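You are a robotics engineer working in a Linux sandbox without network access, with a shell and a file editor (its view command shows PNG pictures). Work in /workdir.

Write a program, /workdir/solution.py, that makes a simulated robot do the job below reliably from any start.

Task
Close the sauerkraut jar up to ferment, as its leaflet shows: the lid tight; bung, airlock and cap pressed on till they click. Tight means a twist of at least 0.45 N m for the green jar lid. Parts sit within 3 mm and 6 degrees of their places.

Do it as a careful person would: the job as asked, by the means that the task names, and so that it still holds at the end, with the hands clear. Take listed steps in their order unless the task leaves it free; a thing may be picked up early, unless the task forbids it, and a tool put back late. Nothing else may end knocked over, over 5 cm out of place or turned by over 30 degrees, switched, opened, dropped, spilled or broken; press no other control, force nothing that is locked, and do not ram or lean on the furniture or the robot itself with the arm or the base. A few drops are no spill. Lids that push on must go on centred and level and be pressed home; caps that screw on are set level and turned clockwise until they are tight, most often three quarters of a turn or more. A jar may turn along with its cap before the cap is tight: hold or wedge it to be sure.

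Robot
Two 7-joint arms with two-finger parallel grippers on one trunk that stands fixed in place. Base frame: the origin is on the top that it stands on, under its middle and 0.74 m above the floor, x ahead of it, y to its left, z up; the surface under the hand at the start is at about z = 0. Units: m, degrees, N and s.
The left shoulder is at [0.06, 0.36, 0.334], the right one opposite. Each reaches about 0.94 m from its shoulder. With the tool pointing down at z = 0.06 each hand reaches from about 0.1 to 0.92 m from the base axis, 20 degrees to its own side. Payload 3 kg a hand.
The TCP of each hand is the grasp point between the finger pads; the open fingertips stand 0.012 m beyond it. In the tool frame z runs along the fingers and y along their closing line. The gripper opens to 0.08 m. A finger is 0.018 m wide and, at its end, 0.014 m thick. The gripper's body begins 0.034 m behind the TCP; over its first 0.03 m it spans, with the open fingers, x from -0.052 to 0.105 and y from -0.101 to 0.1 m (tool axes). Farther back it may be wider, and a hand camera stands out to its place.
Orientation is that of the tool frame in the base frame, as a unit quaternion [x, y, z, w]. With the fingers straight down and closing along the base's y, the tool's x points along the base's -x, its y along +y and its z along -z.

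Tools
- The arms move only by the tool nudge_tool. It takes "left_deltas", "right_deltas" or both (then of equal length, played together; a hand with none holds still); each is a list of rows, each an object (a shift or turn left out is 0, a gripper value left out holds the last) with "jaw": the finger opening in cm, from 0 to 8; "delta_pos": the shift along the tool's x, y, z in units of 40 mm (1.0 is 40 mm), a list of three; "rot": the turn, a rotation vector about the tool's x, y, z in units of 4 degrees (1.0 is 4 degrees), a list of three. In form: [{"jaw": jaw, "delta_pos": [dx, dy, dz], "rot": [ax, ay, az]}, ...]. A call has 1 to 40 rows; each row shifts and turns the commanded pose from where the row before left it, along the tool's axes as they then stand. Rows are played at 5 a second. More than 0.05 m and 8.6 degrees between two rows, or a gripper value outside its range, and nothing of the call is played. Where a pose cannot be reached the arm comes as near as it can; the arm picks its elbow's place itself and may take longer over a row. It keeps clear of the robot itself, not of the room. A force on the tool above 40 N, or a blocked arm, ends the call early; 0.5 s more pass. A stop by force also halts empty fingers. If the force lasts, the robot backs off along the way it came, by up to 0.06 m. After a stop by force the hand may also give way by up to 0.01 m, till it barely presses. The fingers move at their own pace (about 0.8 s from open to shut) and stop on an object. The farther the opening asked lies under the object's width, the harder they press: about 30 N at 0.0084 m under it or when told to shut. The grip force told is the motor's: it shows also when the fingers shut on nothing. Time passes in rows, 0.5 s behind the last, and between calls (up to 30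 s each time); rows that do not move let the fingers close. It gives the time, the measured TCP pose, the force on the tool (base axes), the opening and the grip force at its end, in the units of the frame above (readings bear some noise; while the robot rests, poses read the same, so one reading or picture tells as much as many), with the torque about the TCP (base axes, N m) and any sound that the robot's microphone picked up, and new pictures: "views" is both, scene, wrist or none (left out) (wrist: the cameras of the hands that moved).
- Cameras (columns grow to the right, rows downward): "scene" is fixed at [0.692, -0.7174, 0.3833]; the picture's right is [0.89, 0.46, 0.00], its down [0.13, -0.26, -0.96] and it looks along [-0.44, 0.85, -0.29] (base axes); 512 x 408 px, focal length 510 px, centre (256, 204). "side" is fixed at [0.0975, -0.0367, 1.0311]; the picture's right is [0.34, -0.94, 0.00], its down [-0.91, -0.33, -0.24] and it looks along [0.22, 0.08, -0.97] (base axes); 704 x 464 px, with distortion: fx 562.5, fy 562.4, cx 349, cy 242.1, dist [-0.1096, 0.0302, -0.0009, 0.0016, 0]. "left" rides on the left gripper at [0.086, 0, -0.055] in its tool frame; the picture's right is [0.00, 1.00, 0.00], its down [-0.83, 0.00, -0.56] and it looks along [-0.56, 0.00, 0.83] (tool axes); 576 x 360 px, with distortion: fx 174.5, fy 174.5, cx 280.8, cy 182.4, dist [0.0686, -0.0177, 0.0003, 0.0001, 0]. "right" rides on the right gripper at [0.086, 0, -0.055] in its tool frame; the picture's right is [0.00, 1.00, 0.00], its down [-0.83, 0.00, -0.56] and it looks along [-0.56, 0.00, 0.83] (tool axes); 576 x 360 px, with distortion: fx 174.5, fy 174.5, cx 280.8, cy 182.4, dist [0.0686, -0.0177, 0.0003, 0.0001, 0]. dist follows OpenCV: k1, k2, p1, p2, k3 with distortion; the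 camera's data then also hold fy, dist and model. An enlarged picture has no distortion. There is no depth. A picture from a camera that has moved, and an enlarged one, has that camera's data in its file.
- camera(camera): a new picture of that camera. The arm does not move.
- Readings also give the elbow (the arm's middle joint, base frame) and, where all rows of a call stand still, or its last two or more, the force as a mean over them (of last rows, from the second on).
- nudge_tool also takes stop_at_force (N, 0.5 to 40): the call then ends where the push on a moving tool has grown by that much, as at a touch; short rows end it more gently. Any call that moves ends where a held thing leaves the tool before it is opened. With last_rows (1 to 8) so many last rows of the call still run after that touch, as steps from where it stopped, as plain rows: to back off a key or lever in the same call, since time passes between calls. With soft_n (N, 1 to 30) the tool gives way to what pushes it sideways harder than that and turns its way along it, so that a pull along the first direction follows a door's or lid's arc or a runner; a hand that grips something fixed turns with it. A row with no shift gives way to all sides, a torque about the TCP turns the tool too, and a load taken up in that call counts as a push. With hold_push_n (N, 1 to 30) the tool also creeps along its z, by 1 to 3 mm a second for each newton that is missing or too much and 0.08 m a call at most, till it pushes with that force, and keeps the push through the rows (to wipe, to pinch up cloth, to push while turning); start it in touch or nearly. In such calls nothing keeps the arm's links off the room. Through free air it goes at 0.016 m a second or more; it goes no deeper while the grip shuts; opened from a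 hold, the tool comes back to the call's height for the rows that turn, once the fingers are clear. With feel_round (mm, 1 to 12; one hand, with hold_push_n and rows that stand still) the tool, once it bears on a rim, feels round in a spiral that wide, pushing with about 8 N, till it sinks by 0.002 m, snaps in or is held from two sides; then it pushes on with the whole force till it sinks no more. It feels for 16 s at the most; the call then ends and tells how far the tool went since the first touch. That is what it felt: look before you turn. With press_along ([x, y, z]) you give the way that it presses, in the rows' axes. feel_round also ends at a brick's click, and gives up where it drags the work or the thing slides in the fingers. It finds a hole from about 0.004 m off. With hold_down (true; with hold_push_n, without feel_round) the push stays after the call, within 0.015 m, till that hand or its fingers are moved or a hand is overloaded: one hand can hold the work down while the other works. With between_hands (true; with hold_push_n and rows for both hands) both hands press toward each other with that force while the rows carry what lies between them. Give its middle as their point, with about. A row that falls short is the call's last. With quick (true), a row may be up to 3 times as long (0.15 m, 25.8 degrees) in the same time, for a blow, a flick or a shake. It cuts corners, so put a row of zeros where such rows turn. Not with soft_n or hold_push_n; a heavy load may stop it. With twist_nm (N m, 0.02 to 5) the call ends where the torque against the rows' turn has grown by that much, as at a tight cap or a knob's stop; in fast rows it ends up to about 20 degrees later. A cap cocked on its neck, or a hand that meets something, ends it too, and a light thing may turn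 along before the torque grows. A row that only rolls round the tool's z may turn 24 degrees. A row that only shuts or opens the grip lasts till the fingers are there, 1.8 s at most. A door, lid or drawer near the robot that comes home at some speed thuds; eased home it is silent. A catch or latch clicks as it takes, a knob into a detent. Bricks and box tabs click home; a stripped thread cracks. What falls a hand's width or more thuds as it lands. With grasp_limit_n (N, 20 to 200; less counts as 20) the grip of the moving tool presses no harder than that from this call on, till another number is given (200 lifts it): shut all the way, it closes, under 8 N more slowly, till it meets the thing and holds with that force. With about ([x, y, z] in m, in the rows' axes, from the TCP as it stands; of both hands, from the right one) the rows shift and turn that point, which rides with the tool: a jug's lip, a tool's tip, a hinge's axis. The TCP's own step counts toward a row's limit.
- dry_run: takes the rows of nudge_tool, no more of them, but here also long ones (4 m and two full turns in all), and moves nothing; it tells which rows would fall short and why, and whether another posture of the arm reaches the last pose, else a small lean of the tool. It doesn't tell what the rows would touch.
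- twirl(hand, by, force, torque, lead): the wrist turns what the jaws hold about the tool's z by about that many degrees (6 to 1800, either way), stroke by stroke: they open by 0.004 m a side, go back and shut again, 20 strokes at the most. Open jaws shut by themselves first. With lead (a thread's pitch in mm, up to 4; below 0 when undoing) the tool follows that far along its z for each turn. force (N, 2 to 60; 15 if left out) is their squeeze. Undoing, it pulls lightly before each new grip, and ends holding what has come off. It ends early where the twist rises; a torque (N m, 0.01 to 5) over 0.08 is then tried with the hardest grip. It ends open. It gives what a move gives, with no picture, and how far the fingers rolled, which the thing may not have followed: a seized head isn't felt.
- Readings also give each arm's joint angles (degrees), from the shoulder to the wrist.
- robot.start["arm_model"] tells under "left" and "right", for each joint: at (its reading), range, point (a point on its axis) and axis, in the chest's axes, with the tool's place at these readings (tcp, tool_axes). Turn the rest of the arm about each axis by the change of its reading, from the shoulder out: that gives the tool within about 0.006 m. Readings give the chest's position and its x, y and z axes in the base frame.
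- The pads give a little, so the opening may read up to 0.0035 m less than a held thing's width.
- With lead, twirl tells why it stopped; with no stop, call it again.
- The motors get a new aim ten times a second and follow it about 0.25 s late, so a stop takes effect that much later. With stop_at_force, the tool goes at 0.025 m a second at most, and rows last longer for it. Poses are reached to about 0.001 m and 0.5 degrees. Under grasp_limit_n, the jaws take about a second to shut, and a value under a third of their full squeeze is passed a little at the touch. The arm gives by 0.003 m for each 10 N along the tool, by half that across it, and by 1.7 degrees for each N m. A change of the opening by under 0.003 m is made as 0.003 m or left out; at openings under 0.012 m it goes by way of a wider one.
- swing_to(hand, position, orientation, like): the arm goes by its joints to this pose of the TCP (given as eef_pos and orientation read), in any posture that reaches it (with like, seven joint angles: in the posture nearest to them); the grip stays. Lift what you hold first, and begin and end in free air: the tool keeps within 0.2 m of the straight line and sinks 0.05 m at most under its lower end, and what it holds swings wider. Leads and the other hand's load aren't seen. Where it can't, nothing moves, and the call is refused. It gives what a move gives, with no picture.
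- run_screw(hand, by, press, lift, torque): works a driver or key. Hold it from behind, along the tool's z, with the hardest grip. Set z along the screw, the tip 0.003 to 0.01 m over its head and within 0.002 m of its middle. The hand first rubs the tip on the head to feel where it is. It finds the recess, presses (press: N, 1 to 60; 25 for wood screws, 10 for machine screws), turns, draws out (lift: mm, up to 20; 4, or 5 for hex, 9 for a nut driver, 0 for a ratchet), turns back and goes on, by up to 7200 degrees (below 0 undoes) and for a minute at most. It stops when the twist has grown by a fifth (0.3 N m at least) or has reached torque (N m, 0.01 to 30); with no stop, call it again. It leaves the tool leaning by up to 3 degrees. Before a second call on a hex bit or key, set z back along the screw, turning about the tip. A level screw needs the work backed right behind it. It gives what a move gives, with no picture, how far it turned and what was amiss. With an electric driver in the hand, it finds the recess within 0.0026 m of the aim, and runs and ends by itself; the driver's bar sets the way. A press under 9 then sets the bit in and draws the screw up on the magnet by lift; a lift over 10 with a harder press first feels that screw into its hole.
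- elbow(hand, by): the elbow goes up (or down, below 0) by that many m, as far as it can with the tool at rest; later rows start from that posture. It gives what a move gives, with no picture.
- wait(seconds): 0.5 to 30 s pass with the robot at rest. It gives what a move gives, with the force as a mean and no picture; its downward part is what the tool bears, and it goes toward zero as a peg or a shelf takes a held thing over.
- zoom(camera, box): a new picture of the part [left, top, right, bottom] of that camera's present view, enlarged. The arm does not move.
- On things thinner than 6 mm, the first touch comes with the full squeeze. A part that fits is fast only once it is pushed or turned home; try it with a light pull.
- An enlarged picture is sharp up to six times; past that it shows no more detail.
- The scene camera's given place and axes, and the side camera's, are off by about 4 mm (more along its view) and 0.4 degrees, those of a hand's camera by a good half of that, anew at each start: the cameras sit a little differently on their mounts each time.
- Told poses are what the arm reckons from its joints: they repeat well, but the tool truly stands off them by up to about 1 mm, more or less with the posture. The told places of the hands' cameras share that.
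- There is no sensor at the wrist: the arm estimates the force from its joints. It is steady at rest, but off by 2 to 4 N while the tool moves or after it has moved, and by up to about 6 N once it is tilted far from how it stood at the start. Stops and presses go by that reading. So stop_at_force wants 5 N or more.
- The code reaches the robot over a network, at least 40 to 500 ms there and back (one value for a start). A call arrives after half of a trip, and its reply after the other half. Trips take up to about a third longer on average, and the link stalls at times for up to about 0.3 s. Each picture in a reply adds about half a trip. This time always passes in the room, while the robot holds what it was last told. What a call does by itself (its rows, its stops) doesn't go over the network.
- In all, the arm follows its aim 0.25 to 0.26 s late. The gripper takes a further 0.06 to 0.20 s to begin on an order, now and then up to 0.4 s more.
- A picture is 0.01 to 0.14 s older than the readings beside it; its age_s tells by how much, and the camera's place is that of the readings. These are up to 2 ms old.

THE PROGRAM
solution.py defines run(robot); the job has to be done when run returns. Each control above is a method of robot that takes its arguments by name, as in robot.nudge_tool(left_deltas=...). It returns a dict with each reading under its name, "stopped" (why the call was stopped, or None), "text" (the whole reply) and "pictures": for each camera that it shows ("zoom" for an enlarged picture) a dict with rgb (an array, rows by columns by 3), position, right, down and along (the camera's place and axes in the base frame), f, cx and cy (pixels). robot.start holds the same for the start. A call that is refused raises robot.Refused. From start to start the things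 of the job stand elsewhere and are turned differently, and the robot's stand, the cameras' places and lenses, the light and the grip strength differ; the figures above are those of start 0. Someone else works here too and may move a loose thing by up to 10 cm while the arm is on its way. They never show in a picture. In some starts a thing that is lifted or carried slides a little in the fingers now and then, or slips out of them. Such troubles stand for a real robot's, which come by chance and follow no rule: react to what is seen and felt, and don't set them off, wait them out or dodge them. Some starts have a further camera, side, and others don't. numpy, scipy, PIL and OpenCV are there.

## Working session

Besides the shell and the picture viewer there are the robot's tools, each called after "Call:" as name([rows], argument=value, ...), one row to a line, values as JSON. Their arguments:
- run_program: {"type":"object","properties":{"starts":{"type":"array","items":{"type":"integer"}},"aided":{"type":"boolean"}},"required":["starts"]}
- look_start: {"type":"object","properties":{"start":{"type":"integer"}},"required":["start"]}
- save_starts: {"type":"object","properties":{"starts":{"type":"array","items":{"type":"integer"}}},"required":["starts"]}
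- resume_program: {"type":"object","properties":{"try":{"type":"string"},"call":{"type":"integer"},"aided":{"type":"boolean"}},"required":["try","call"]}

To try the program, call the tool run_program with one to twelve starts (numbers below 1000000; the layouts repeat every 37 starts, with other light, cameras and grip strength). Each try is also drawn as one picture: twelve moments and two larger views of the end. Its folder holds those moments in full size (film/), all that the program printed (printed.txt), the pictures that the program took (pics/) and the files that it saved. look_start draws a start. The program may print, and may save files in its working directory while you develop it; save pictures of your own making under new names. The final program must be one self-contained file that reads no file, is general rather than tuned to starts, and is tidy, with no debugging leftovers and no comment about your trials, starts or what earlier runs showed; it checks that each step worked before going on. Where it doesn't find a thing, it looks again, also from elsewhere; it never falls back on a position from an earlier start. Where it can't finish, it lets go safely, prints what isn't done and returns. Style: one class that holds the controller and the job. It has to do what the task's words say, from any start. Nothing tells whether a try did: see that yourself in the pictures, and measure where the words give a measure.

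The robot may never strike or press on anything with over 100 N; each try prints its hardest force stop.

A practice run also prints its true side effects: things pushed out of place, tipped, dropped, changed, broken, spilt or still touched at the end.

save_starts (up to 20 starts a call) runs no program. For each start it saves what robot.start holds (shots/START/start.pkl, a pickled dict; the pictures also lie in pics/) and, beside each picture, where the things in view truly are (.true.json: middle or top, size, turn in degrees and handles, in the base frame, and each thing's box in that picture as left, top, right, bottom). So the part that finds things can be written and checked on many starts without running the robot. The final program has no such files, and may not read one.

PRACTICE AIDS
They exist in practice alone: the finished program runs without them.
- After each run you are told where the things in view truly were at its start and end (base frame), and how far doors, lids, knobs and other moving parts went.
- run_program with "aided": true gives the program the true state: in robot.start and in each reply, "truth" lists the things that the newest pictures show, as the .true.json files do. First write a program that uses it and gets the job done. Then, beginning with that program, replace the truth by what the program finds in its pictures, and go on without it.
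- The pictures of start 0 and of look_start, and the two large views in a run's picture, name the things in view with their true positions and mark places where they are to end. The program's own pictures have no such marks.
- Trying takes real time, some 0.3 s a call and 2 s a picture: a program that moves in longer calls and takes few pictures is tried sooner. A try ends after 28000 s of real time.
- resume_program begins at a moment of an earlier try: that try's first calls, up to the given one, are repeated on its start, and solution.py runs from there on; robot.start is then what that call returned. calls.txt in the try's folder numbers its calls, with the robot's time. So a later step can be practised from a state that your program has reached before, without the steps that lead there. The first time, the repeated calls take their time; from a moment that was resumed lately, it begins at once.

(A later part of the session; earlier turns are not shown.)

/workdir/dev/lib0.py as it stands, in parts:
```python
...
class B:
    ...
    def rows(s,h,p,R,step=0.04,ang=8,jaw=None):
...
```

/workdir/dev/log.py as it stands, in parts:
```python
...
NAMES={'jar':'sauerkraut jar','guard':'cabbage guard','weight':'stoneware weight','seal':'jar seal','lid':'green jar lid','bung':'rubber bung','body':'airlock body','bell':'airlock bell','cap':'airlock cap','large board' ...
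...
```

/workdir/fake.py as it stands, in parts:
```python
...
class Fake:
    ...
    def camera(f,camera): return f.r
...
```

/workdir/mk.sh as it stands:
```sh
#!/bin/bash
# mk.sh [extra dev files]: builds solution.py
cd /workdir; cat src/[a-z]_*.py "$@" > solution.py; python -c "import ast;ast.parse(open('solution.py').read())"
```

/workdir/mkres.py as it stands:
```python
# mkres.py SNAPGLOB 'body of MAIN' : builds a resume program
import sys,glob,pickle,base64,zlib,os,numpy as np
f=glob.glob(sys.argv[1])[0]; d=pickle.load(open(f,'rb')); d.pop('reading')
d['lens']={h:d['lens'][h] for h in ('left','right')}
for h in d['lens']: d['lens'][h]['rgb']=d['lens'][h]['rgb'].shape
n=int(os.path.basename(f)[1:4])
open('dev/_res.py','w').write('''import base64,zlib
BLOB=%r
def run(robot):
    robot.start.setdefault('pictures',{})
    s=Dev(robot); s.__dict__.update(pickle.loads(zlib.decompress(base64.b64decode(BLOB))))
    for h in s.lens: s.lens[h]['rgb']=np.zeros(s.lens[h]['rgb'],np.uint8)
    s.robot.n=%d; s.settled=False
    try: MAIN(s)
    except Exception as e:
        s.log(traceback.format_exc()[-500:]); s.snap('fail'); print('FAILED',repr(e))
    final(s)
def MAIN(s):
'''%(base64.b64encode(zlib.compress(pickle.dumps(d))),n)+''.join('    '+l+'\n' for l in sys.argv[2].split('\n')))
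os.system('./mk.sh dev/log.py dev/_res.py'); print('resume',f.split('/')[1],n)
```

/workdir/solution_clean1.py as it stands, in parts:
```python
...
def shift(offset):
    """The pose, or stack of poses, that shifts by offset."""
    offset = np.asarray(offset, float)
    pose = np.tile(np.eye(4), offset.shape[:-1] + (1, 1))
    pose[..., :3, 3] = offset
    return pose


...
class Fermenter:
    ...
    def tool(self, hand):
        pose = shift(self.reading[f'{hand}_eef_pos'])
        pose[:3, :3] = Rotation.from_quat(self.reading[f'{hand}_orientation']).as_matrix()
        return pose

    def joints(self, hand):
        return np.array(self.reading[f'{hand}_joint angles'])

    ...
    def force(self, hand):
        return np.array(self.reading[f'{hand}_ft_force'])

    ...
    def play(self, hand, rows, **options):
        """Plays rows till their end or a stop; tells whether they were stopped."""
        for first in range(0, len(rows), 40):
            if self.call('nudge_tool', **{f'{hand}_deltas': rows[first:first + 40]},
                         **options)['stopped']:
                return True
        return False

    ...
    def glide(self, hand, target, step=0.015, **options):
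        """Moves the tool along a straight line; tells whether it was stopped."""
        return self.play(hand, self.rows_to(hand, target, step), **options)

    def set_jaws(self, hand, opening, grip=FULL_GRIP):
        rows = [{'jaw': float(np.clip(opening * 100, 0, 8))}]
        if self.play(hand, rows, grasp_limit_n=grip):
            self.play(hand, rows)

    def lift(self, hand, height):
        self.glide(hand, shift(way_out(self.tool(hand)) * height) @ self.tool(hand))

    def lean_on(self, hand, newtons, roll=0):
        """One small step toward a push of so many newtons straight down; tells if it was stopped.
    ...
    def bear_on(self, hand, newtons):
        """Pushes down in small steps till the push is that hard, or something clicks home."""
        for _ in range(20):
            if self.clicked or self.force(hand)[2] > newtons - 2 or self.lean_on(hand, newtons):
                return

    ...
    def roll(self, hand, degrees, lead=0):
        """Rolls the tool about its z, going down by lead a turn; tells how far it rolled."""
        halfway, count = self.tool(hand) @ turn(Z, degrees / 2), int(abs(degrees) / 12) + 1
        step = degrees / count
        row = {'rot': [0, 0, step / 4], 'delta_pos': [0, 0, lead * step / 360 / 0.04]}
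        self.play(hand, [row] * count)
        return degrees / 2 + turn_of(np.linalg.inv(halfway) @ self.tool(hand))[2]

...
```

```bash
cd /workdir; for d in runs/00[3-9]_* runs/01[0-2]_*; do echo "## $d"; head -c 2500 $d/printed.txt | cut -c1-200; done 2>/dev/null | head -150
```

```text
## runs/003_start0
clock: 2.2
left_eef_pos: [0.4496, 0.3507, 0.3694]
left_orientation: [0.0, 1.0, -0.001, 0.002]
left_ft_force: [-0.1, 0.5, 0.2]
left_torque: [0.08, -0.33, -0.2]
left_opening: 0.08
left_grip_force: 0.0
left_joint angles: [4.6, -29.7, -2.9, 142.5, -1.4, 67.0, 2.7]
left_elbow: [-0.025, 0.371, 0.649]
right_eef_pos: [0.4817, -0.2388, 0.3583]
right_orientation: [0.001, 1.0, 0.0, -0.001]
right_ft_force: [0.0, 0.6, 0.7]
right_torque: [-0.09, 0.06, -0.04]
right_opening: 0.08
right_grip_force: 0.2
right_joint angles: [5.4, -20.3, 9.7, 135.9, 3.8, 64.3, 13.0]
right_elbow: [0.0257, -0.3489, 0.6591]
left joints allow a turn about the tool's z of: [270.0, -170.0]
chest position: [-0.0, -0.0002, 0.3342]
chest axes: [[1.0, 0.0001, 0.0], [-0.0001, 1.0, 0.0], [0.0, 0.0, 1.0]]
clock: 4.3
left_eef_pos: [0.4497, 0.3505, 0.3693]
left_orientation: [0.0, 1.0, 0.0, 0.0]
left_ft_force: [-0.1, 0.6, 0.4]
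left_torque: [-0.04, -0.21, -0.21]
left_opening: 0.08
left_grip_force: 0.1
left_joint angles: [4.6, -29.6, -2.8, 142.4, -1.5, 67.1, 2.8]
left_elbow: [-0.0239, 0.3711, 0.6499]
right_eef_pos: [0.3995, 0.0005, 0.3007]
right_orientation: [0.0, 0.991, -0.001, 0.131]
right_ft_force: [0.6, -0.7, -1.6]
right_torque: [0.07, 0.07, 0.04]
right_opening: 0.08
right_grip_force: 0.0
right_joint angles: [11.9, -13.9, 36.9, 139.2, -4.5, 42.1, 51.8]
right_elbow: [0.0382, -0.314, 0.657]
right joints allow a turn about the tool's z of: [100.0, -270.0]
chest position: [-0.0, -0.0002, 0.3342]
chest axes: [[1.0, 0.0, 0.0], [0.0, 1.0, 0.0], [0.0, 0.0, 1.0]]
1.54 times; it has an f, cx and cy of its own (358, 576, 3)
3.08 times; it has an f, cx and cy of its own (358, 576, 3)
3.08 times; it has an f, cx and cy of its own (358, 576, 3)
3.03 times; it has an f, cx and cy of its own (358, 576, 3)
3.03 times; it has an f, cx and cy of its own (358, 576, 3)
2.10 times; it has an f, cx and cy of its own (461, 704, 3)
4.02 times; it has an f, cx and cy of its own (461, 704, 3)
3.97 times; it has an f, cx and cy of its own (461, 704, 3)
4.11 times; it has an f, cx and cy of its own (461, 704, 3)
4.10 times; it has an f, cx and cy of its own (461, 704, 3)
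## runs/004_start0
{'name': 'sauerkraut jar', 'centre': [0.292, 0.011, 0.059], 'size': [0.108, 0.108, 0.118], 'yaw': -55.0, 'tilt': 0, 'foot_top_z': [0.0, 0.118]}
go left t=2.4 pos [0.4496, 0.3507, 0.3694] err [-0.4  0.7 -0.6] F [-0.1, 0.3, 0.4] T [-0.03, -0.26, -0.24] open 0.08 0.0 q [4.6, -29.6, -2.9, 142.5, -1.5, 67.1, 2.7] stop None []
go right t=3.6 pos [0.4002, -0.3006, 0.3492] err [ 0.2 -0.6 -0.8] F [-1.1, -0.1, -0.7] T [0.01, -0.07, 0.0] open 0.08 0.1 q [4.3, -37.9, 4.9, 151.3, 3.5, 66.4, 6.9] stop None []
go left t=5.5 pos [0.3403, 0.3633, 0.2871] err [ 89.3 -12.3  67.1] F [-0.7, 0.2, 0.1] T [0.06, -0.26, -0.11] open 0.08 0.0 q [53.0, -92.0, -49.6, 174.1, -67.5, 86.9, 58.8] stop None ['left hand out of
go left t=6.4 pos [0.341, 0.3639, 0.287] err [ 90.  -11.7 147. ] F [-0.6, 0.3, 0.0] T [-0.13, -0.12, -0.07] open 0.08 0.1 q [56.1, -95.0, -50.9, 173.5, -69.5, 90.9, 60.2] stop None ['left hand out of 
go left t=7.5 pos [0.3408, 0.364, 0.2871] err [ 89.8 -11.6  67.1] F [-0.3, -0.1, -0.1] T [0.0, -0.24, -0.07] open 0.08 0.0 q [56.1, -94.9, -50.8, 173.5, -69.4, 90.9, 60.2] stop None ['left hand out of
go left t=9.1 pos [0.3621, 0.4158, 0.2194] err [-0.1 -0.3 -0.6] F [-0.3, -0.8, 1.2] T [-0.02, -0.17, -0.14] open 0.08 0.1 q [55.8, -76.5, -69.0, 160.9, -62.6, 85.9, 57.6] stop None []
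go left t=10.7 pos [0.3618, 0.4168, 0.1592] err [-0.4  0.7  0.4] F [1.8, -0.5, 2.1] T [-0.13, -0.01, 0.01] open 0.08 0.1 q [57.1, -74.8, -81.0, 162.7, -72.9, 80.3, 58.4] stop None []
go left t=12.0 pos [0.3619, 0.4154, 0.2199] err [-0.3 -0.7 -0.1] F [-1.0, 0.1, -0.2] T [-0.02, -0.18, -0.38] open 0.08 0.0 q [56.2, -76.8, -69.1, 160.6, -62.4, 86.4, 57.8] stop None []
go left t=13.0 pos [0.3322, 0.3901, 0.2193] err [122.7 101.2  -0.7] F [-0.1, -0.3, -0.8] T [-0.01, 0.01, -0.04] open 0.08 0.1 q [48.7, -84.5, -66.0, 170.6, -66.3, 84.9, 50.5] stop None ["left hand out
go left t=13.8 pos [0.3324, 0.3903, 0.2194] err [122.9 101.4  79.4] F [-0.2, -0.1, -0.8] T [-0.01, 0.02, -0.02]
## runs/005_start0
DRY [0.4, 0.3, 0.2] {'stopped': None, 'text': 'every row is in reach', 'every row is in reach': '', 'pictures': {}}
DRY [0.19, 0.39, 0.04] {'stopped': None, 'text': "left hand would fall short: row 1 (row 1: the arm would meet the robot's body; short by 0.171 m and 0.0 degrees; no clear posture reaches the last pos
DRY [0.19, 0.39, 0.04] {'stopped': None, 'text': "right hand would fall short: row 1 (row 1: the arm would meet the robot's body; short by 0.143 m and 15.0 degrees; no clear posture reaches the last p
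DRY [0.1, 0.0, 0.1] {'stopped': None, 'text': "right hand would fall short: row 1 (row 1: the arm would meet the robot's body; short by 0.016 m and 0.0 degrees; no clear posture reaches the last pose 
DRY [0.4, 0.0, 0.3] {'stopped': None, 'text': 'every row is in reach', 'every row is in reach': '', 'pictures': {}}
swing dt=2.5 dq=30 like [ 12. -14.  13. 120.   3.  73.  23.] left t=2.5 pos [0.4994, 0.1501, 0.4202] err [-0.6  0.1  0.2] F [0.4, 0.3, 0.7] T [-0.06, -0.04, -0.17] open 0.08 0.0 q [11.3, -13.6, 13.0, 
swing dt=3.3 dq=106 like [ 19. -17.   2. 124.  60.  64. -93.] right t=5.8 pos [0.4997, -0.0558, 0.5101] err [-0.3  0.4 -0.1] F [1.4, 1.2, 0.5] T [0.09, -0.22, 0.39] open 0.08 0.0 q [19.3, -17.3, 1.5, 
swing dt=0.9 dq=0 like [ 12. -14.  13. 120.   3.  73.  23.] left t=6.7 pos [0.5001, 0.1498, 0.4203] err [ 0.1 -0.2  0.3] F [0.2, 0.2, 0.7] T [-0.06, -0.04, -0.17] open 0.08 0.1 q [11.3, -13.5, 13.0, 1
jaw left t=7.5 pos [0.5001, 0.1498, 0.4203] err None F [0.4, 0.4, 0.8] T [-0.07, -0.02, -0.16] open 0.08 0.0 q [11.3, -13.5, 13.0, 120.1, 3.1, 73.2, 23.1] stop None []
swing dt=3.3 dq=84 like [-16
## runs/006_start15
swing dt=2.7 dq=38 like [-18. -27. -15. 135.  -7.  71.   1.] left t=2.7 pos [0.4002, 0.5984, 0.3998] err [ 0.2 -1.6 -0.2] F [0.5, 1.4, -0.1] T [-0.02, 0.16, -0.13] open 0.0799 0.0 q [-17.4, -26.6, -15
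swing dt=2.7 dq=54 like [ 54.  30.  21.  98. -13.  54.  21.] right t=5.4 pos [0.2545, 0.2784, 0.2] err [-0.5  0.4  0. ] F [0.1, 0.5, -1.4] T [-0.07, -0.07, -0.03] open 0.0799 0.1 q [54.3, 30.3, 21.6, 
go right t=7.2 pos [0.2554, 0.278, 0.1089] err [ 0.4  0.  -0.1] F [0.7, 0.3, -1.5] T [-0.12, 0.01, 0.07] open 0.0401 0.1 q [49.4, 40.4, 26.6, 99.0, -23.9, 46.2, 27.7] stop None []
go right t=11.2 pos [0.2553, 0.2779, 0.0396] err [ 0.3 -0.1  0.6] F [0.1, -0.7, 0.0] T [0.01, 0.06, 0.18] open 0.0401 0.0 q [51.9, 47.9, 23.2, 97.1, -26.9, 40.6, 29.3] stop None []
jaw right t=12.7 pos [0.2554, 0.2779, 0.0397] err None F [0.4, -0.3, 0.1] T [-0.06, 0.05, 0.14] open 0.0109 38.1 q [51.9, 47.9, 23.3, 97.1, -27.0, 40.6, 28.9] stop None []
go right t=14.5 pos [0.2549, 0.2776, 0.2385] err [-0.1 -0.4 -0.5] F [-0.2, -0.4, -1.5] T [0.08, -0.01, -0.09] open 0.0109 37.4 q [44.9, 29.8, 33.1, 96.3, -18.4, 59.6, 24.4] stop None []
swing dt=5.4 dq=153 like [   4.  -15.   27.  145.  104.   61. -129.] right t=19.9 pos [0.42, 0.02, 0.36] err [0. 0. 0.] F [3.2, -0.7, 1.1] T [-0.25, 0.21, 0.14] open 0.0109 38.2 q [5.7, -14.8, 26.3, 1
swing dt=3.2 dq=62 like [ 19. -61.   8. 162.  51.  44. -61.] left t=23.1 pos [0.3558, 0.1489, 0.4692] err [ 0.   0.2 -0.1] F [1.7, 0.4, -1.2] T [-0.05, 0.11, -0.17] open 0.0799 0.0 q [19.5, -60.6, 7.6
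swing dt=3.4 dq=82 like [ -16.  -24.    3.  168.   61.   74. -143.] left t=26.5 pos [0.3471, 0.2747, 0.2296] err [ 0.1  0.2 -0.3] F [2.5, 0.8, -0.2] T [0.11, 0.22, -0.13] open 0.0799 0.1 q [-14.5, -24
swing dt=4.1 dq=120 like [ 31.  -4.  22. 141.   2.  43.  -9.] right t=30.6 pos [0.3471, 0.0133, 0.2196] err [ 0.1 -0.7 -0.4] F [1.2, -0.4, -0.2] T [0.04, 0.0, 0.22] open 0.0109 38.2 q [27.3, -3.9, 25.
go right t=33.0 pos [0.3467, 0.0147, 0.1652] err [-0.3  0.7  0.2] F [0.7, 0.6, -0.6] T [-0.04, 0.09, 0.2] open 0.0109 37.4 q [27.1, 3.7, 25.2, 142.7, -2.7, 33.9, -5.5] stop None []
go right t=40.6 pos [0.3477, 0.015, 0.1104] err [ 0.7  1.  15.4] F [-0.2, 0.5, 0.2] T [0.02, -0.05, 0.09] open 0.0109 38.0 q [28.5, 12.5, 22.5, 142.7, 
## runs/007_start15
REFUSED it found no way there; nothing moved [58. 63.  8. 39. -7. 79. 43.]
go right t=95.2 pos [0.4093, 0.2255, 0.1368] err [ -36.7 -115.    42.3] F [0.2, 0.5, -0.1] T [-0.09, -0.1, 0.07] open 0.0296 0.1 q [40.2, 37.2, 21.3, 98.3, -16.8, 44.7, 33.7] stop stopped in row 8 (le
Traceback (most recent call last):
  File "solution.py", line 142, in run
    b.go(h,g+[0,0,0.07],Rg,jaw=w); snap(h,c,0.06,k+'_pre')
                                   ~~~~^^^^^^^^^^^^^^^^^^^
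  File "solution.py", line 134, in snap
    z=b.zoom(h,pt,rad,name)
  File "solution.py", line 51, in zoom
    K=s.r.start['pictures'][h]; f=K['f']
      ~~~~~~~~~~~~~~~~~~~~~^^^
KeyError: 'right'
## runs/008_start15
swing dt=5.6 dq=148 like [-28. -28. -23. 134. -11.  72.   5.] left t=97.1 pos [0.3001, 0.7005, 0.3996] err [ 0.1  0.5 -0.4] F [1.9, 0.9, -0.2] T [0.03, 0.07, -0.16] open 0.0799 0.0 q [-28.2, -27.7, -2
swing dt=3.9 dq=103 like [58. 63.  8. 39. -7. 79. 43.] right t=101.0 pos [0.4459, 0.3401, 0.1998] err [-0.1 -0.4 -0.2] F [0.7, 0.5, -0.3] T [-0.06, 0.01, 0.04] open 0.0496 0.1 q [57.5, 63.3, 9.3, 38.5
go right t=102.4 pos [0.4461, 0.341, 0.0949] err [0.1 0.5 0.4] F [-0.1, -1.2, -1.2] T [0.1, -0.03, 0.13] open 0.0296 0.0 q [57.5, 70.1, 8.7, 41.5, -8.8, 68.9, 43.7] stop None []
go right t=106.7 pos [0.4463, 0.3407, 0.024] err [ 0.3  0.2 -0.5] F [0.5, 0.9, -0.8] T [-0.15, -0.03, 0.0] open 0.0296 0.1 q [58.8, 83.1, 7.9, 28.0, -8.4, 69.1, 42.8] stop None []
jaw right t=108.1 pos [0.4464, 0.3407, 0.024] err None F [0.7, 1.1, -0.7] T [-0.17, -0.03, 0.01] open 0.0085 38.1 q [58.8, 83.0, 7.9, 28.1, -8.4, 69.1, 42.8] stop None []
go right t=110.2 pos [0.4451, 0.3404, 0.224] err [-0.9 -0.1 -0.5] F [0.0, 0.0, -1.7] T [0.1, -0.08, 0.07] open 0.0085 38.2 q [58.2, 63.6, 8.5, 34.4, -7.6, 82.3, 43.0] stop None []
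swing dt=6.3 dq=172 like [   4.  -15.   27.  145.  104.   61. -129.] right t=116.5 pos [0.4197, 0.0197, 0.3603] err [-0.3 -0.3  0.3] F [3.6, 0.3, 1.7] T [-0.32, 0.22, 0.3] open 0.0082 37.9 q [7.7, -14
swing dt=2.5 dq=68 like [ 23. -50.   5. 156.  50.  38. -63.] left t=119.0 pos [0.3966, 0.1339, 0.4729] err [ 0.2 -0.4 -0.6] F [2.9, 0.8, 0.4] T [-0.02, 0.4, -0.11] open 0.0799 0.0 q [23.8, -49.9, 4.4,
swing dt=3.0 dq=65 like [ -15.  -10.   11.  134.   72.   94. -127.] left t=122.0 pos [0.4895, 0.185, 0.4084] err [ 0.2 -0.1 -0.1] F [1.6, -0.2, -1.1] T [-0.08, 0.04, -0.3] open 0.0799 0.0 q [-14.8, -9
swing dt=2.5 dq=33 like [ -17.  -24.   -1.  167.   57.   75. -143.] left t=124.5 pos [0.3471, 0.2944, 0.234] err [ 0.1  0.3 -0.1] F [1.6, -1.3, -0.4] T [0.19, 0.14, -0.26] open 0.0799 0.0 q [-15.1, -2
REFUSED it found no way there; nothing moved [ 42.   2.  15. 137.  -1.  41.  37.]
Traceback (most recent call last):
## runs/009_start15
swing dt=2.2 dq=0 like [-28. -28. -23. 134. -11.  72.   5.] left t=112.7 pos [0.2998, 0.7007, 0.3997] err [-0.2  0.7 -0.3] F [1.7, 0.9, -0.1] T [0.01, 0.08, -0.17] open 0.0799 0.0 q [-28.3, -27.7, -22
swing dt=3.8 dq=103 like [ 42.   2.  15. 137.  -1.  41.  37.] right t=116.5 pos [0.3331, 0.0523, 0.2055] err [ 0.1 -0.2 -0. ] F [1.3, 0.7, -0.6] T [0.0, 0.17, 0.06] open 0.0082 37.9 q [45.3, 1.7, 11.2
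go right t=118.6 pos [0.333, 0.0528, 0.14] err [ 0.   0.3 -0.5] F [1.8, 0.2, 0.8] T [-0.04, 0.2, 0.09] open 0.0082 38.0 q [45.5, 10.1, 10.8, 138.4, -4.1, 31.8, 39.4] stop None []
go right t=121.5 pos [0.333, 0.053, 0.1313] err [ 0.   0.5 17.8] F [0.9, -0.7, 0.5] T [-0.03, 0.13, 0.11] open 0.0082 37.8 q [41.6, 11.5, 14.4, 138.4, -6.1, 30.7, 41.4] stop stopped in row 8 (right ha
   TRUTH {'name': 'jar seal', 'centre': [0.347, 0.014, 0.123], 'yaw': 85.0, 'tilt': 0, 'foot_top_z': [0.116, 0.129]}
jaw right t=123.6 pos [0.3329, 0.053, 0.1312] err None F [1.3, -0.6, -0.2] T [-0.02, 0.14, 0.11] open 0.0224 0.1 q [41.6, 11.5, 14.4, 138.4, -6.1, 30.7, 41.4] stop None []
go right t=125.0 pos [0.3326, 0.0518, 0.2316] err [-0.3 -1.2  0.4] F [-0.2, 0.0, -1.5] T [0.0, 0.06, -0.27] open 0.0224 0.1 q [40.1, -1.4, 16.3, 136.4, 1.0, 44.6, 35.6] stop None []
   TRUTH {'name': 'jar seal', 'centre': [0.347, 0.014, 0.123], 'yaw': 85.0, 'tilt': 0, 'foot_top_z': [0.116, 0.129]}
swing dt=2.9 dq=31 like [ 39.  25.  18. 105. -10.  51.  41.] right t=127.9 pos [0.4298, 0.1651, 0.2] err [-0.2  0.1  0. ] F [-0.7, -0.3, 0.1] T [0.0, -0.1, 0.0] open 0.0224 0.0 q [39.1, 25.5, 17.4, 10
go right t=129.3 pos [0.4304, 0.1655, 0.1154] err [0.4 0.5 0.4] F [-0.6, 1.3, 0.3] T [-0.05, -0.08, 0.05] open 0.0748 0.1 q [40.6, 33.6, 15.3, 106.1, -12.8, 41.8, 42.8] stop None []
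go right t=133.4 pos [0.4295, 0.1652, 0.0441] err [-0.5  0.2 -0.9] F [0.4, 0.6, -1.5] T [-0.05, 0.06, 0.12] open 0.0748 0.1 q [42.3, 41.5, 13.0, 104.7, -15.0, 35.1, 44.3] stop None []
jaw right t=135.3 pos [0.4299, 0.1651, 0.0443] err None F [0.5, -0.3, 0.6] T [-0.05, 0.11, 0.08] open 0.0466 37.3 q [42.0, 41.5, 13.2, 104.7, -14.7
## runs/010_start15
swing dt=5.8 dq=156 like [  -5.  -14.  -18.  164.   57.   76. -151.] left t=131.6 pos [0.3476, 0.307, 0.2092] err [ 0.6 -0.1  0.2] F [2.0, 1.0, -0.5] T [-0.08, 0.27, -0.19] open 0.0799 0.0 q [-5.0, -1
go right t=133.5 pos [0.3613, -0.0254, 0.1592] err [ 0.3 -0.9 -0.8] F [-1.7, 1.1, 0.0] T [-0.2, 0.0, 0.07] open 0.0 27.6 q [35.7, 1.2, 12.3, 146.7, -0.7, 32.2, 28.3] stop None []
go right t=137.5 pos [0.3614, -0.0232, 0.1362] err [ 0.4  1.3 11.2] F [-0.3, -0.8, 1.6] T [0.08, -0.01, 0.1] open 0.0 27.1 q [35.7, 5.1, 12.2, 146.6, -2.7, 28.6, 30.4] stop stopped in row 16 (right ha
   TRUTH {'name': 'jar seal', 'centre': [0.347, 0.015, 0.12], 'yaw': 85.0, 'tilt': 4, 'foot_top_z': [0.11, 0.13]}
go right t=139.0 pos [0.3606, -0.025, 0.1596] err [-0.4 -0.5 -0.4] F [0.4, -1.3, -0.9] T [0.06, -0.07, -0.12] open 0.0 26.8 q [35.5, 1.0, 12.6, 147.2, -0.6, 31.5, 28.8] stop None []
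   TRUTH {'name': 'jar seal', 'centre': [0.347, 0.015, 0.12], 'yaw': 85.0, 'tilt': 4, 'foot_top_z': [0.11, 0.13]}
go right t=141.4 pos [0.3328, 0.0523, 0.1603] err [-0.2 -0.2  0.3] F [0.4, 0.2, -1.3] T [-0.02, -0.07, -0.03] open 0.0 27.4 q [40.1, 7.5, 16.2, 138.3, -3.7, 34.6, 39.1] stop None []
go right t=144.7 pos [0.3332, 0.0527, 0.1407] err [ 0.2  0.2 15.7] F [0.1, 0.3, 1.0] T [-0.11, -0.05, 0.0] open 0.0 27.4 q [40.2, 10.2, 15.8, 138.5, -5.1, 31.7, 40.1] stop stopped in row 12 (right han
   TRUTH {'name': 'jar seal', 'centre': [0.347, 0.014, 0.12], 'yaw': 85.0, 'tilt': 3, 'foot_top_z': [0.111, 0.129]}
go right t=146.2 pos [0.3327, 0.0516, 0.1598] err [-0.3 -0.9 -0.2] F [0.5, -0.8, -1.5] T [0.12, 0.0, -0.14] open 0.0 26.9 q [39.9, 7.5, 16.3, 138.3, -3.7, 34.8, 39.1] stop None []
   TRUTH {'name': 'jar seal', 'centre': [0.347, 0.014, 0.12], 'yaw': 85.0, 'tilt': 3, 'foot_top_z': [0.111, 0.129]}
go right t=148.3 pos [0.3471, 0.0145, 0.2199] err [ 0.1  0.5
## runs/011_start15
   TRUTH jar seal [[0.347, 0.014, 0.123], 85.0, 0]
go right t=128.8 pos [0.348, 0.0139, 0.1594] err [ 1.  -0.1 -0.6] F [0.0, 0.6, -0.9] T [-0.19, 0.03, 0.18] open 0.0717 0.1 q [37.9, 4.3, 14.4, 142.7, -2.4, 33.2, 34.1] stop None []
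```

```bash
cd /workdir; grep -l "cmd [0-9]" runs/*/log.txt 2>/dev/null; grep -l "wedge" runs/*/solution.py | head -30 | tr '\n' ' '; echo; f=$(grep -l "cmd [0-9]" runs/*/log.txt | tail -1); cut -c1-210 $f | head -50
```

```text
runs/022_start15/log.txt
runs/047_start1/log.txt
runs/013_start15/solution.py runs/017_start15/solution.py runs/018_start15/solution.py runs/019_start15/solution.py runs/020_start15/solution.py runs/021_start15/solution.py runs/022_start15/solution.py runs/023_start15/solution.py runs/024_start15/solution.py runs/025_start15/solution.py runs/026_start0/solution.py runs/026_start1/solution.py runs/026_start3/solution.py runs/026_start4/solution.py runs/026_start5/solution.py runs/026_start6/solution.py runs/027_start0/solution.py runs/027_start1/solution.py runs/027_start3/solution.py runs/027_start4/solution.py runs/028_start4/solution.py runs/029_start0/solution.py runs/030_start0/solution.py runs/031_start0/solution.py runs/032_start0/solution.py runs/033_start0/solution.py runs/034_start0/solution.py runs/035_start0/solution.py runs/036_start0/solution.py runs/037_start0/solution.py 
[182 250] * grip lid 0 jar 50 rel 318
[189 261] low [ 0.9 -1.2  2.1] [0.38, 0.03, 0.42] jar 41 rel 340
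[190 262] push 12 cmd 0.0 lag -0.21 F [-5.6  6.  18.6] T [0.34, -0.36, 0.02] [-0.1 -0.4  0. ] 
[191 263]   roll cmd 0.8 lag 0.08 F [-2.4  3.1 11.3] T [0.46, -0.05, 0.46] [ 0.2 -0.3  0. ] 
[192 264]   roll cmd 1.6 lag -0.25 F [-3.2  5.5 19.6] T [0.68, -0.7, -0.18] [ 0.2 -0.9  0. ] 
[193 264]   roll cmd 2.4 lag 0.04 F [-1.3 -1.7  7.4] T [0.44, 0.22, 0.1] [ 0.  -1.1  0. ] 
[194 265]   roll cmd 3.2 lag -0.04 F [-4.7  3.6 19.1] T [0.44, -0.39, -0.08] [-0.1 -1.2  0. ] 
[195 266]   roll cmd 4.0 lag -0.21 F [-0.8 -2.2  5. ] T [0.54, -0.25, 0.27] [-0.2 -1.1  0. ] 
[196 267]   roll cmd 4.8 lag -0.29 F [-3.  -0.8 10.4] T [0.44, -0.5, 0.09] [-0.6 -1.1 -0.1] 
[197 268]   roll cmd 5.6 lag 0.00 F [-0.3 -2.6  7.7] T [0.67, -0.03, 0.16] [-0.7 -0.9 -0.1] 
[198 268] jar 36 rel 341
[200 270] push 18 cmd 5.6 lag 0.00 F [-6.1  3.7 21.4] T [0.52, -0.25, 0.32] [-0.5 -1.2 -0.1] 
[201 271]   roll cmd 6.4 lag 0.19 F [-4.8  3.5 19.4] T [0.65, -0.56, 0.07] [-0.2 -1.2 -0.1] 
[202 271]   roll cmd 7.2 lag 0.22 F [-5.2  2.4 18.5] T [0.35, -0.43, 0.04] [ 0.3 -1.3  0.1] 
[203 272]   roll cmd 8.0 lag 0.25 F [-7.   7.  29.4] T [0.67, -0.56, -0.06] [ 0.6 -1.2  0.1] 
[204 273]    nudge_tool left {} stopped in row 1 (left hand): the force on the tool passed its limit a [] F [ 1.2 -1.5  0. ] T [0.32, 0.34, 0.13] at [285.3  52.3 139.3]
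[204 273]   roll cmd 8.8 lag -0.08 F [ 1.2 -1.5  0. ] T [0.32, 0.34, 0.13] [ 0.3 -1.6  0.1] STOP
[205 273] jar 33 rel 341
[206 273] FINAL guard [ 0  0 97] t0 weight [ 1  0 98] t0 seal [  0   0 117] t0 lid [  0   0 124] t0 bung [ 109 -283   13] t0 body [  76 -169   27] t90 bell [ -21 -151   27] t0 cap [ -64 -257   13] t19
```

```bash
cd /workdir; for v in 1 2 3 4; do echo "== old$v"; grep -n -i -E "def (brace|wedge|steady|tighten)" src_old$v/*.py; done; f=$(grep -l -i -E "def (brace|wedge)" src_old*/*.py | tail -1); echo $f; [ -n "$f" ] && grep -A42 -i -E "def (brace|wedge)" $f | cut -c1-130 | head -90
```

```text
== old1
src_old1/g_job.py:235:    def tighten(self, hand):
== old2
src_old2/g_job.py:293:    def tighten(self, hand):
== old3
src_old3/g_job.py:363:    def tighten(self, hand):
== old4
```

```bash
cd /workdir; cut -c1-210 runs/022_start15/log.txt | head -50; sed -n 205,290p src_old1/g_job.py | cut -c1-130; for r in 023 024 025; do echo "## $r"; grep -v -E "^\[[0-9]+ [0-9]+\] v[0-9]" runs/${r}_start15/log.txt | tail -42 | cut -c1-170; done
```

```text
[140 458]    nudge_tool right {'stop_at_force': 6} stopped in row 24 (right hand): the force on the tool changed by as mu [] F [ 0.9 -1.3  0.8] T [0.16, 0.01, -0.09] at [394.5 -19.6  74.4]
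[141 460]    nudge_tool left {'hold_push_n': 14}  [] F [-4.4  5.4 14.6] T [-0.05, 0.28, -0.09] at [352.8   8.6 139.6]
[142 462]    nudge_tool right {'hold_push_n': 14, 'press_along': [-0.7064356465893624, 0.008674744646405134, 0.7077241171744619]}  [] F [11.3 -9.5  1.1] T [0.18, -0.05, 0.03] at [394.3 -19.6  74.6]
[142 462] lid hand [-4.3  5.5 14.1] [352.8   8.6 139.6]
[143 462] w14 jar -32.0 [0.352, 0.009, 0.059] 0 lid -67.0 [0.352, 0.009, 0.123] rel 325.0
[147 468] cmd 1.5 went 0.92 [0.49, 0.45, 0.36, 0.34] [-0.17, -0.17, -0.24, -0.24] [-4.7  5.4 14.3] [ 10.4 -10.1   1.4]
[151 473] cmd 3.0 went 2.30 [0.45, 0.35, 0.34, 0.31] [-0.3, -0.35, -0.36, -0.35] [-4.5  4.6 14.3] [  9.8 -10.2   1.5]
[155 478] cmd 4.5 went 3.68 [0.51, 0.53, 0.46, 0.49] [-0.34, -0.34, -0.43, -0.39] [-3.8  4.5 13.5] [  9.4 -10.2   1.8]
[159 483] cmd 6.0 went 5.08 [0.72, 0.5, 0.44, 0.48] [-0.49, -0.47, -0.52, -0.44] [-4.3  5.3 14.6] [ 9.  -9.9  1.7]
[163 488] cmd 7.5 went 6.81 [0.62, 0.41, 0.43, 0.4] [-0.52, -0.49, -0.48, -0.51] [-2.6  7.3 14.3] [  8.5 -10.1   1.9]
[167 494] cmd 9.0 went 8.07 [0.66, 0.53, 0.55, 0.39] [-0.57, -0.56, -0.55, -0.57] [-0.3  6.1 13.6] [  7.7 -10.2   2.1]
[171 499] cmd 7.5 went 7.38 [-0.06, -0.13, -0.11, 0.16] [-0.15, -0.22, -0.19, 0.08] [-1.8  8.  14.4] [10.3 -7.1  0.6]
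[175 504] cmd 6.0 went 6.81 [-0.63, -0.42, -0.66, -0.36] [0.11, 0.2, 0.06, 0.19] [-4.3  6.8 14.7] [ 9.7 -6.5  0.4]
[176 504]    jar -31.0 [0.35, 0.01, 0.059] 0 lid -67.0 [0.35, 0.01, 0.123] rel 324.0
[177 507]    nudge_tool right {'hold_push_n': 20, 'press_along': [-0.7064356465893624, 0.008674744646405134, 0.7077241171744619]}  [] F [ 16.6 -10.7  -0.8] T [0.28, 0.04, 0.27] at [391.9 -17.8  74.6]
[177 507] lid hand [-6.8  7.9 17. ] [352.9   9.3 139.4]
[178 507] w20 jar -31.0 [0.35, 0.01, 0.059] 0 lid -67.0 [0.35, 0.01, 0.123] rel 324.0
[182 512] cmd 1.5 went 0.70 [0.45, 0.22, 0.05, 0.36] [0.04, -0.07, -0.21, 0.08] [-6.2 10.2 15.7] [ 15.3 -11.2  -0.9]
[186 518] cmd 3.0 went 1.17 [0.54, 0.47, 0.44, 0.41] [-0.32, -0.39, -0.42, -0.43] [-7.  10.6 16.2] [ 13.1 -13.1  -0.1]
[190 523] cmd 4.5 went 2.79 [0.88, 0.79, 0.56, 0.56] [-0.42, -0.37, -0.48, -0.48] [-6.1 10.1 15.7] [ 12.8 -13.   -0.2]
[194 528] cmd 6.0 went 4.88 [0.43, 0.4, 0.35, 0.13] [-0.55, -0.48, -0.31, -0.46] [-5.2  9.5 15.7] [ 12.5 -12.6  -0.1]
[198 533] cmd 7.5 went 6.05 [0.35, 0.37, 0.48, 0.3] [-0.6, -0.51, -0.36, -0.49] [-3.9  9.3 15.7] [ 12.  -12.5  -0.1]
[202 538] cmd 9.0 went 7.22 [0.94, 0.86, 0.68, 0.73] [-0.5, -0.57, -0.59, -0.61] [-6.6 10.3 15.9] [ 11.6 -12.1  -0.1]
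[206 543] cmd 7.5 went 6.86 [-0.12, 0.3, -0.1, 0.31] [-0.41, -0.05, -0.38, 0.06] [-7.3 11.  16.6] [13.3 -9.4 -0.9]
[210 548] cmd 6.0 went 6.05 [-0.65, -0.18, -0.6, -0.12] [0.23, 0.37, 0.12, 0.39] [-7.2  8.7 15.5] [14.  -8.2 -0.8]
[211 548]    jar -32.0 [0.348, 0.011, 0.059] 0 lid -68.0 [0.348, 0.011, 0.123] rel 324.0
[212 551]    nudge_tool right {'hold_push_n': 26, 'press_along': [-0.7064356465893624, 0.008674744646405134, 0.7077241171744619]}  [] F [ 20.8 -15.4  -3.1] T [0.08, 0.21, 0.41] at [389.  -16.7  74.6]
[212 551] lid hand [-9.8 10.5 17.1] [351.    9.8 139.2]
[213 551] w26 jar -32.0 [0.347, 0.011, 0.059] 0 lid -68.0 [0.347, 0.011, 0.123] rel 324.0
[217 557] cmd 1.5 went 0.58 [0.17, 0.26, 0.25, -0.2] [0.14, 0.07, 0.04, -0.31] [-13.4  13.2  19.2] [ 16.9 -17.3  -1.6]
[221 562] cmd 3.0 went 1.42 [0.75, 0.41, 0.63, 0.57] [-0.25, -0.47, -0.22, -0.18] [-12.2  14.3  19. ] [ 17.6 -15.4  -2.7]
[225 567] cmd 4.5 went 2.34 [0.97, 0.84, 0.48, 0.8] [-0.67, -0.62, -0.79, -0.46] [-12.3  14.7  18.9] [ 17.2 -14.8  -2.6]
[229 573] cmd 6.0 went 3.75 [1.11, 0.76, 0.98, 0.55] [-0.82, -0.79, -0.62, -0.75] [-11.7  16.5  19.6] [ 16.1 -15.9  -1.1]
[233 578] cmd 7.5 went 5.28 [1.03, 0.7, 0.98, 0.46] [-0.66, -0.75, -0.54, -0.72] [-11.3  15.9  19.6] [ 16.1 -15.3  -1.4]
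[237 583] cmd 9.0 went 6.92 [1.21, 0.77, 1.01, 0.44] [-0.69, -0.77, -0.59, -0.71] [-10.5  14.9  19.3] [ 15.6 -15.   -1.4]
[241 588] cmd 7.5 went 6.34 [-0.03, -0.06, 0.3, -0.1] [-0.27, -0.34, -0.09, -0.33] [-14.1  16.9  21.2] [ 15.1 -15.   -0.8]
[245 593] cmd 6.0 went 5.50 [-0.59, -0.59, -0.13, -0.48] [0.12, 0.06, 0.31, -0.08] [-15.6  16.3  20.7] [ 14.3 -15.4   0.5]
[246 593]    jar -35.0 [0.346, 0.013, 0.059] 0 lid -71.0 [0.346, 0.013, 0.124] rel 324.0
            if stopped:
                break
            if left > 5:
                self.regrip(hand, max(self.roll_left(hand)[0], -left - 10))
        if self.height_over_seat('lid') > 0.003:
            raise self.Trouble('the lid does not go down its thread')

    def plan_wedge(self, hand):
        """Where the other hand's open fingers can brace the jar while this one turns the lid.

        Gives the wrist's roll to the stroke's start, the bracing pose and the posture before it."""
        other, choices = OTHER[hand], []
        back, ahead = self.roll_left(hand)
        for roll in np.arange(back, ahead - STROKE, 12):
            toward = (self.tool(hand) @ turn(Z, roll + STROKE / 2))[:3, 0] * [1, 1, 0]
            tools = shift(self.poses['jar'][:3, 3]) @ swivel(-X, toward) @ WEDGES
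            room = self.hand_room(tools, 0.08, self.stack)
            rolls = (roll + np.linspace(0, STROKE, 3)) * JOINT_SIGN[hand][6]
            try:
                cost, index, joints = self.best_posture(
                    other, shift([toward * -0.03, 0 * X]) @ tools[:, None],
                    np.where(room > 0.003, 0.004 / np.abs(room), np.inf),
                    self.joints(hand) + np.outer(rolls, np.eye(7)[6]))
            except self.Trouble:
                continue
            choices.append((cost, roll, tools[index], joints))
        if not choices:
            raise self.Trouble('the jar cannot be braced')
        return min(choices, key=lambda choice: choice[0])[1:]

    def tighten(self, hand):
        other = OTHER[hand]
        roll, brace, joints = self.plan_wedge(hand)
        self.mark('wedge %s %s %s %s' % (roll, brace[:3, 3] * 1000, brace[:3, :3].ravel(), joints))
        toward = unit(brace[:3, 2] * [1, 1, 0])
        self.regrip(hand, roll)
        self.swing(other, joints)
        along, tight = (toward @ brace[:3, :3]).tolist(), False
        for force in (20, 20, 23, 26, 26):
            self.push(hand, 14)
            self.glide(other, shift(toward * 0.02) @ brace, 0.002, stop_at_force=6)
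            self.push(other, force, press_along=along)
            _, went = self.roll(hand, STROKE, 0.95, hold_push_n=14, twist_nm=0.9)
            tight = 'torque' in (self.reading['stopped'] or '') or self.twist(hand) > 0.75
            self.mark('tighten %d %s %s %s' % (went, self.reading[hand + '_torque'], self.reading[other + '_torque'], self.force(o
            self.glide(other, shift(toward * -0.025) @ self.tool(other), 0.005)
            if tight:
                break
            self.regrip(hand, -went)
        self.push(hand, 1)
        self.park(other)
        if not tight:
            raise self.Trouble('the lid does not get tight')

    def add(self, name):
        self.pick(name)
        hand, self.clicked = self.load.hand, False
        self.set_on(name)
        if name == 'lid':
            self.screw(hand)
            self.tighten(hand)
        self.let_go()
        if name == 'lid':
            move = shift((self.poses[name] - self.seat(name))[:3, 3] * [1, 1, 0])
            self.note('jar', move @ self.poses['jar'])
        self.poses[name] = self.seat(name)
        self.stack.append(name)
        if STEPS[name].press_jaws:
            self.press(hand, name)
        self.set_jaws(hand, 0.08)

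    def run(self):
        self.survey()
        for name in STEPS:
            for attempt in range(3):
                try:
                    self.add(name)
                    break
                except self.Trouble as trouble:
                    self.mark('TROUBLE %s' % trouble)
                    if self.load or name in self.stack or name not in self.poses or attempt == 2:
                        raise
                    for hand in HANDS:
                        if self.tool(hand)[2, 3] < 0.08:
                            self.glide(hand, shift(Z * 0.07) @ self.tool(hand))
                        self.set_jaws(hand, 0.08)
## 023
[253 539] === add bung
[258 548] take bung right tcp [-0. -0. 26.] tilt 0 open 0.0378 [ 29.   -2.2  -1.3 164.3   0.4  17.7  34. ]
[265 564] * closed at 0.0218 6.2
[266 565] held 0.0218 6.1
[270 571] Traceback (most recent call last):
  File "solution.py", line 1285, in run
    try: MAIN(s)
         ~~~~^^^
  File "solution.py", line 1290, in MAIN
    for n in list(STEPS)[4:]: s.add(n)
                              ~~~~~^^^
  File "solution.py", line 1274, in add
    s.snap('add_'+name); s.log('=== add',name); Fermenter.add(s,name)
                                                ~~~~~~~~~~~~~^^^^^^^^
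  File "solution.py", line 1203, in add
    self.set_on(name)
    ~~~~~~~~~~~^^^^^^
  File "solution.py", line 1082, in set_on
    self.check_load()
    ~~~~~~~~~~~~~~~^^
  File "solution.py", line 1271, in check_load
    old=s.load.pose; Fermenter.check_load(s); m=SHAPES[s.load.name].middle[None]
                     ~~~~~~~~~~~~~~~~~~~~^^^
  File "solution.py", line 1064, in check_load
    raise self.Trouble(f'the {name} does not sit right in the fingers')
<run_path>.Fermenter.Trouble: the bung does not sit right in the fingers

## 024
[304 633]    nudge_tool right {'stop_at_force': 6} stopped in row 13 (right hand): the force on the tool changed by as mu [] F [ 2.3 -2.9  1.8] T [-0.08, -0.04, -0.15] at
[304 633] * set on 8.4
[311 648]    nudge_tool right {'hold_push_n': 12}  [] F [-1.5 -1.5 13.4] T [0.07, 0.11, 0.06] at [348.7  17.  222.2]
[311 648] * press 12: 1.2
[312 651]    nudge_tool right {'hold_push_n': 20}  [] F [-2.7 -3.  20.3] T [0.0, 0.21, 0.06] at [349.   17.1 222.1]
[312 651] * press 20: 1.1
[313 653]    nudge_tool right {'hold_push_n': 27}  ['heard: snap'] F [-4.9 -3.6 25.7] T [-0.2, 0.25, 0.14] at [348.9  17.  221.2]
[313 653] * press 27: 0.2
[315 656] === add bell
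[319 661] Traceback (most recent call last):
  File "solution.py", line 1288, in run
    try: MAIN(s)
         ~~~~^^^
  File "solution.py", line 1293, in MAIN
    for n in list(STEPS)[4:]: s.add(n)
                              ~~~~~^^^
  File "solution.py", line 1277, in add
    s.snap('add_'+name); s.log('=== add',name); Fermenter.add(s,name)
                                                ~~~~~~~~~~~~~^^^^^^^^
  File "solution.py", line 1204, in add
    self.pick(name)
    ~~~~~~~~~^^^^^^
  File "solution.py", line 1032, in pick
    self.inspect(name)
    ~~~~~~~~~~~~^^^^^^
  File "solution.py", line 943, in inspect
    pose = self.look_at(hand, name, [pose] + self.resting_poses(name, middle, level),
                        (6, 6, 6, 12, 12, 12))
  File "solution.py", line 840, in look_at
    return self.recognise(view, name, guesses, slack)
           ~~~~~~~~~~~~~~^^^^^^^^^^^^^^^^^^^^^^^^^^^^
  File "solution.py", line 1263, in recognise
    t0=time.process_time(); p=Fermenter.recognise(s,view,name,guesses,slack)
                              ~~~~~~~~~~~~~~~~~~~^^^^^^^^^^^^^^^^^^^^^^^^^^^
  File "solution.py", line 813, in recognise
    area = max(silhouette(view, shape, guesses[0]).sum(), 50)
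               ~~~~~~~~~~^^^^^^^^^^^^^^^^^^^^^^^^^
  File "solution.py", line 376, in silhouette
    mesh = project(view, carry(pose, ring(*shape.coloured.T, 20)))[0]
                                     ~~~~^^^^^^^^^^^^^^^^^^^^^^^
TypeError: Value after * must be an iterable, not numpy.float64

## 025
[315 656] === add bell
[319 661] take bell right tcp [ 0. -0. 37.] tilt 0 open 0.033 [ 41.4  -1.9   5.7 163.5   1.2  18.5 -38. ]
[326 676] * closed at 0.0201 18.4
[327 677] held 0.0201 18.7
[331 682]   in hand moved [ 0.   0.1 -0.3] [-0.   0.1  0. ]
[335 691] * set on 24.9
[338 696] === add cap
[342 702] take cap right tcp [ 0.  0. 16.] tilt 30 open 0.054000000000000006 [  26.7    0.6    2.7  158.9    5.6   50.5 -176. ]
[349 716] * closed at 0.0415 18.3
[350 718] held 0.0415 17.9
[354 724]   in hand moved [ 0.3  0.2 -0.3] [ 0.2  0.3 -0.1]
[358 732]    nudge_tool right {'stop_at_force': 6} stopped in row 11 (right hand): the force on the tool changed by as mu [] F [ 1.8 -1.6  0.3] T [0.21, 0.09, 0.02] at [3
[358 732] * set on 2.2
[363 742]    nudge_tool right {'stop_at_force': 6} stopped in row 17 (right hand): the force on the tool changed by as mu [] F [-0.6 -0.9 -0.9] T [0.04, -0.18, 0.03] at [
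[364 745]    nudge_tool right {'hold_push_n': 12}  [] F [-2.6 -0.8 11.4] T [-0.16, -0.12, 0.04] at [349.3  17.8 226.5]
[364 745] * press 12: 2.0
[365 747]    nudge_tool right {'hold_push_n': 20}  ['heard: snap'] F [-4.1 -2.9 20.9] T [-0.31, 0.12, 0.06] at [349.2  17.8 225.3]
[365 747] * press 20: 0.8
[366 750]    nudge_tool right {'hold_push_n': 27}  [] F [-5.1 -4.2 25.7] T [-0.38, 0.16, 0.06] at [349.3  18.  225.3]
[366 750] * press 27: 0.8
```

```bash
cd /workdir; cat > dev/x2.txt <<'E'
h='left' if s.tool('left')[2,3]<0.2 else 'right'
def rel():
    s.robot.camera(camera='scene'); T=s.robot.truth; return (T[NAMES['jar']]['yaw']-T[NAMES['lid']]['yaw'])%360, T[NAMES['jar']]['yaw'], np.subtract(T[NAMES['guard']]['centre'],T[NAMES['jar']]['centre'])[:2]*1000
s.clicked=False
for P,n,r in ((12,6,2),(12,12,0.8),(18,12,0.8),(24,12,0.8),(30,12,0.8),(34,12,0.8)):
    s.bear_on(h,P); rows=[]
    for i in range(n):
        st=s.lean_on(h,P,r); t=s.reading[h+'_torque'][2]; f=s.force(h); q=rel(); rows.append((t,f[2],np.hypot(*f[:2]),q[0],q[1]))
        if st: print('STOP',s.reading['stopped'][:150]); s.bear_on(h,P)
    a=np.array(rows); print(P,'T %.2f sd %.2f F %.1f side %.1f rel %.2f jar %d'%(a[2:,0].mean(),a[2:,0].std(),a[2:,1].mean(),a[2:,2].mean(),a[2:,3].mean(),a[-1,4]),np.int32(a[:,0]*100),np.int32(a[:,1]),np.int32(a[:,3]),q[2],s.joints(h)[6])
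s.glide(h, shift(Z * s.force(h)[2] * 0.00025) @ s.tool(h), 0.003); s.set_jaws(h,0.08); s.lift(h,0.03); s.roll(h,-30); s.roll(h,10); T=[]
for i in range(16):
    s.play(h,[{'rot':[0,0,0.1]}]*2); T.append(s.reading[h+'_torque'][2])
print('free air %.2f sd %.2f'%(np.mean(T),np.std(T)),np.int32(np.array(T)*100),s.force(h))
E
python mkres.py 'runs/082_start110/s157_add_lid.pkl' "$(cat dev/x2.txt)"; grep -n -E "run down True|grip lid" runs/079_start{42,55,51,38}/log.txt runs/082_start{103,104}/log.txt | cut -c1-140
```

```text
resume 082_start110 157
runs/079_start42/log.txt:84:[165 226] * grip lid 540 jar -91 rel 4
runs/079_start42/log.txt:90:[186 258] * grip lid 235 jar -91 rel 309
runs/079_start42/log.txt:93:[200 286] * run down True 0 [ 0.1 -0.2 11.6]
runs/079_start55/log.txt:79:[162 214] * grip lid 540 jar 84 rel 157
runs/079_start55/log.txt:85:[182 243] * grip lid 235 jar 84 rel 101
runs/079_start55/log.txt:87:[195 268] * run down True 0 [-7.5  2.  10.5]
runs/079_start55/log.txt:93:[209 278] * grip lid 0 jar 83 rel 342
runs/079_start55/log.txt:95:[219 294] * run down True 0 [ 0.2  1.4 10.9]
runs/079_start51/log.txt:88:[175 274] * grip lid 540 jar 107 rel 212
runs/079_start51/log.txt:94:[196 311] * grip lid 236 jar 107 rel 157
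runs/079_start51/log.txt:96:[210 342] * run down True 0 [-0.3  0.  13.6]
runs/079_start38/log.txt:82:[174 233] * grip lid 540 jar 57 rel 171
runs/079_start38/log.txt:89:[195 264] * grip lid 235 jar 57 rel 116
runs/079_start38/log.txt:91:[209 291] * run down True 0 [-1.5  3.8 15. ]
runs/082_start103/log.txt:79:[163 215] * grip lid 540 jar -14 rel 234
runs/082_start103/log.txt:85:[183 244] * grip lid 235 jar -14 rel 179
runs/082_start103/log.txt:87:[197 271] * run down True 1 [-0.5 -0.5 10.2]
runs/082_start104/log.txt:87:[179 321] * grip lid 540 jar -77 rel 59
runs/082_start104/log.txt:93:[198 357] * grip lid 236 jar -79 rel 1
runs/082_start104/log.txt:95:[212 393] * run down True 0 [-6.4  1.2 15.4]
```

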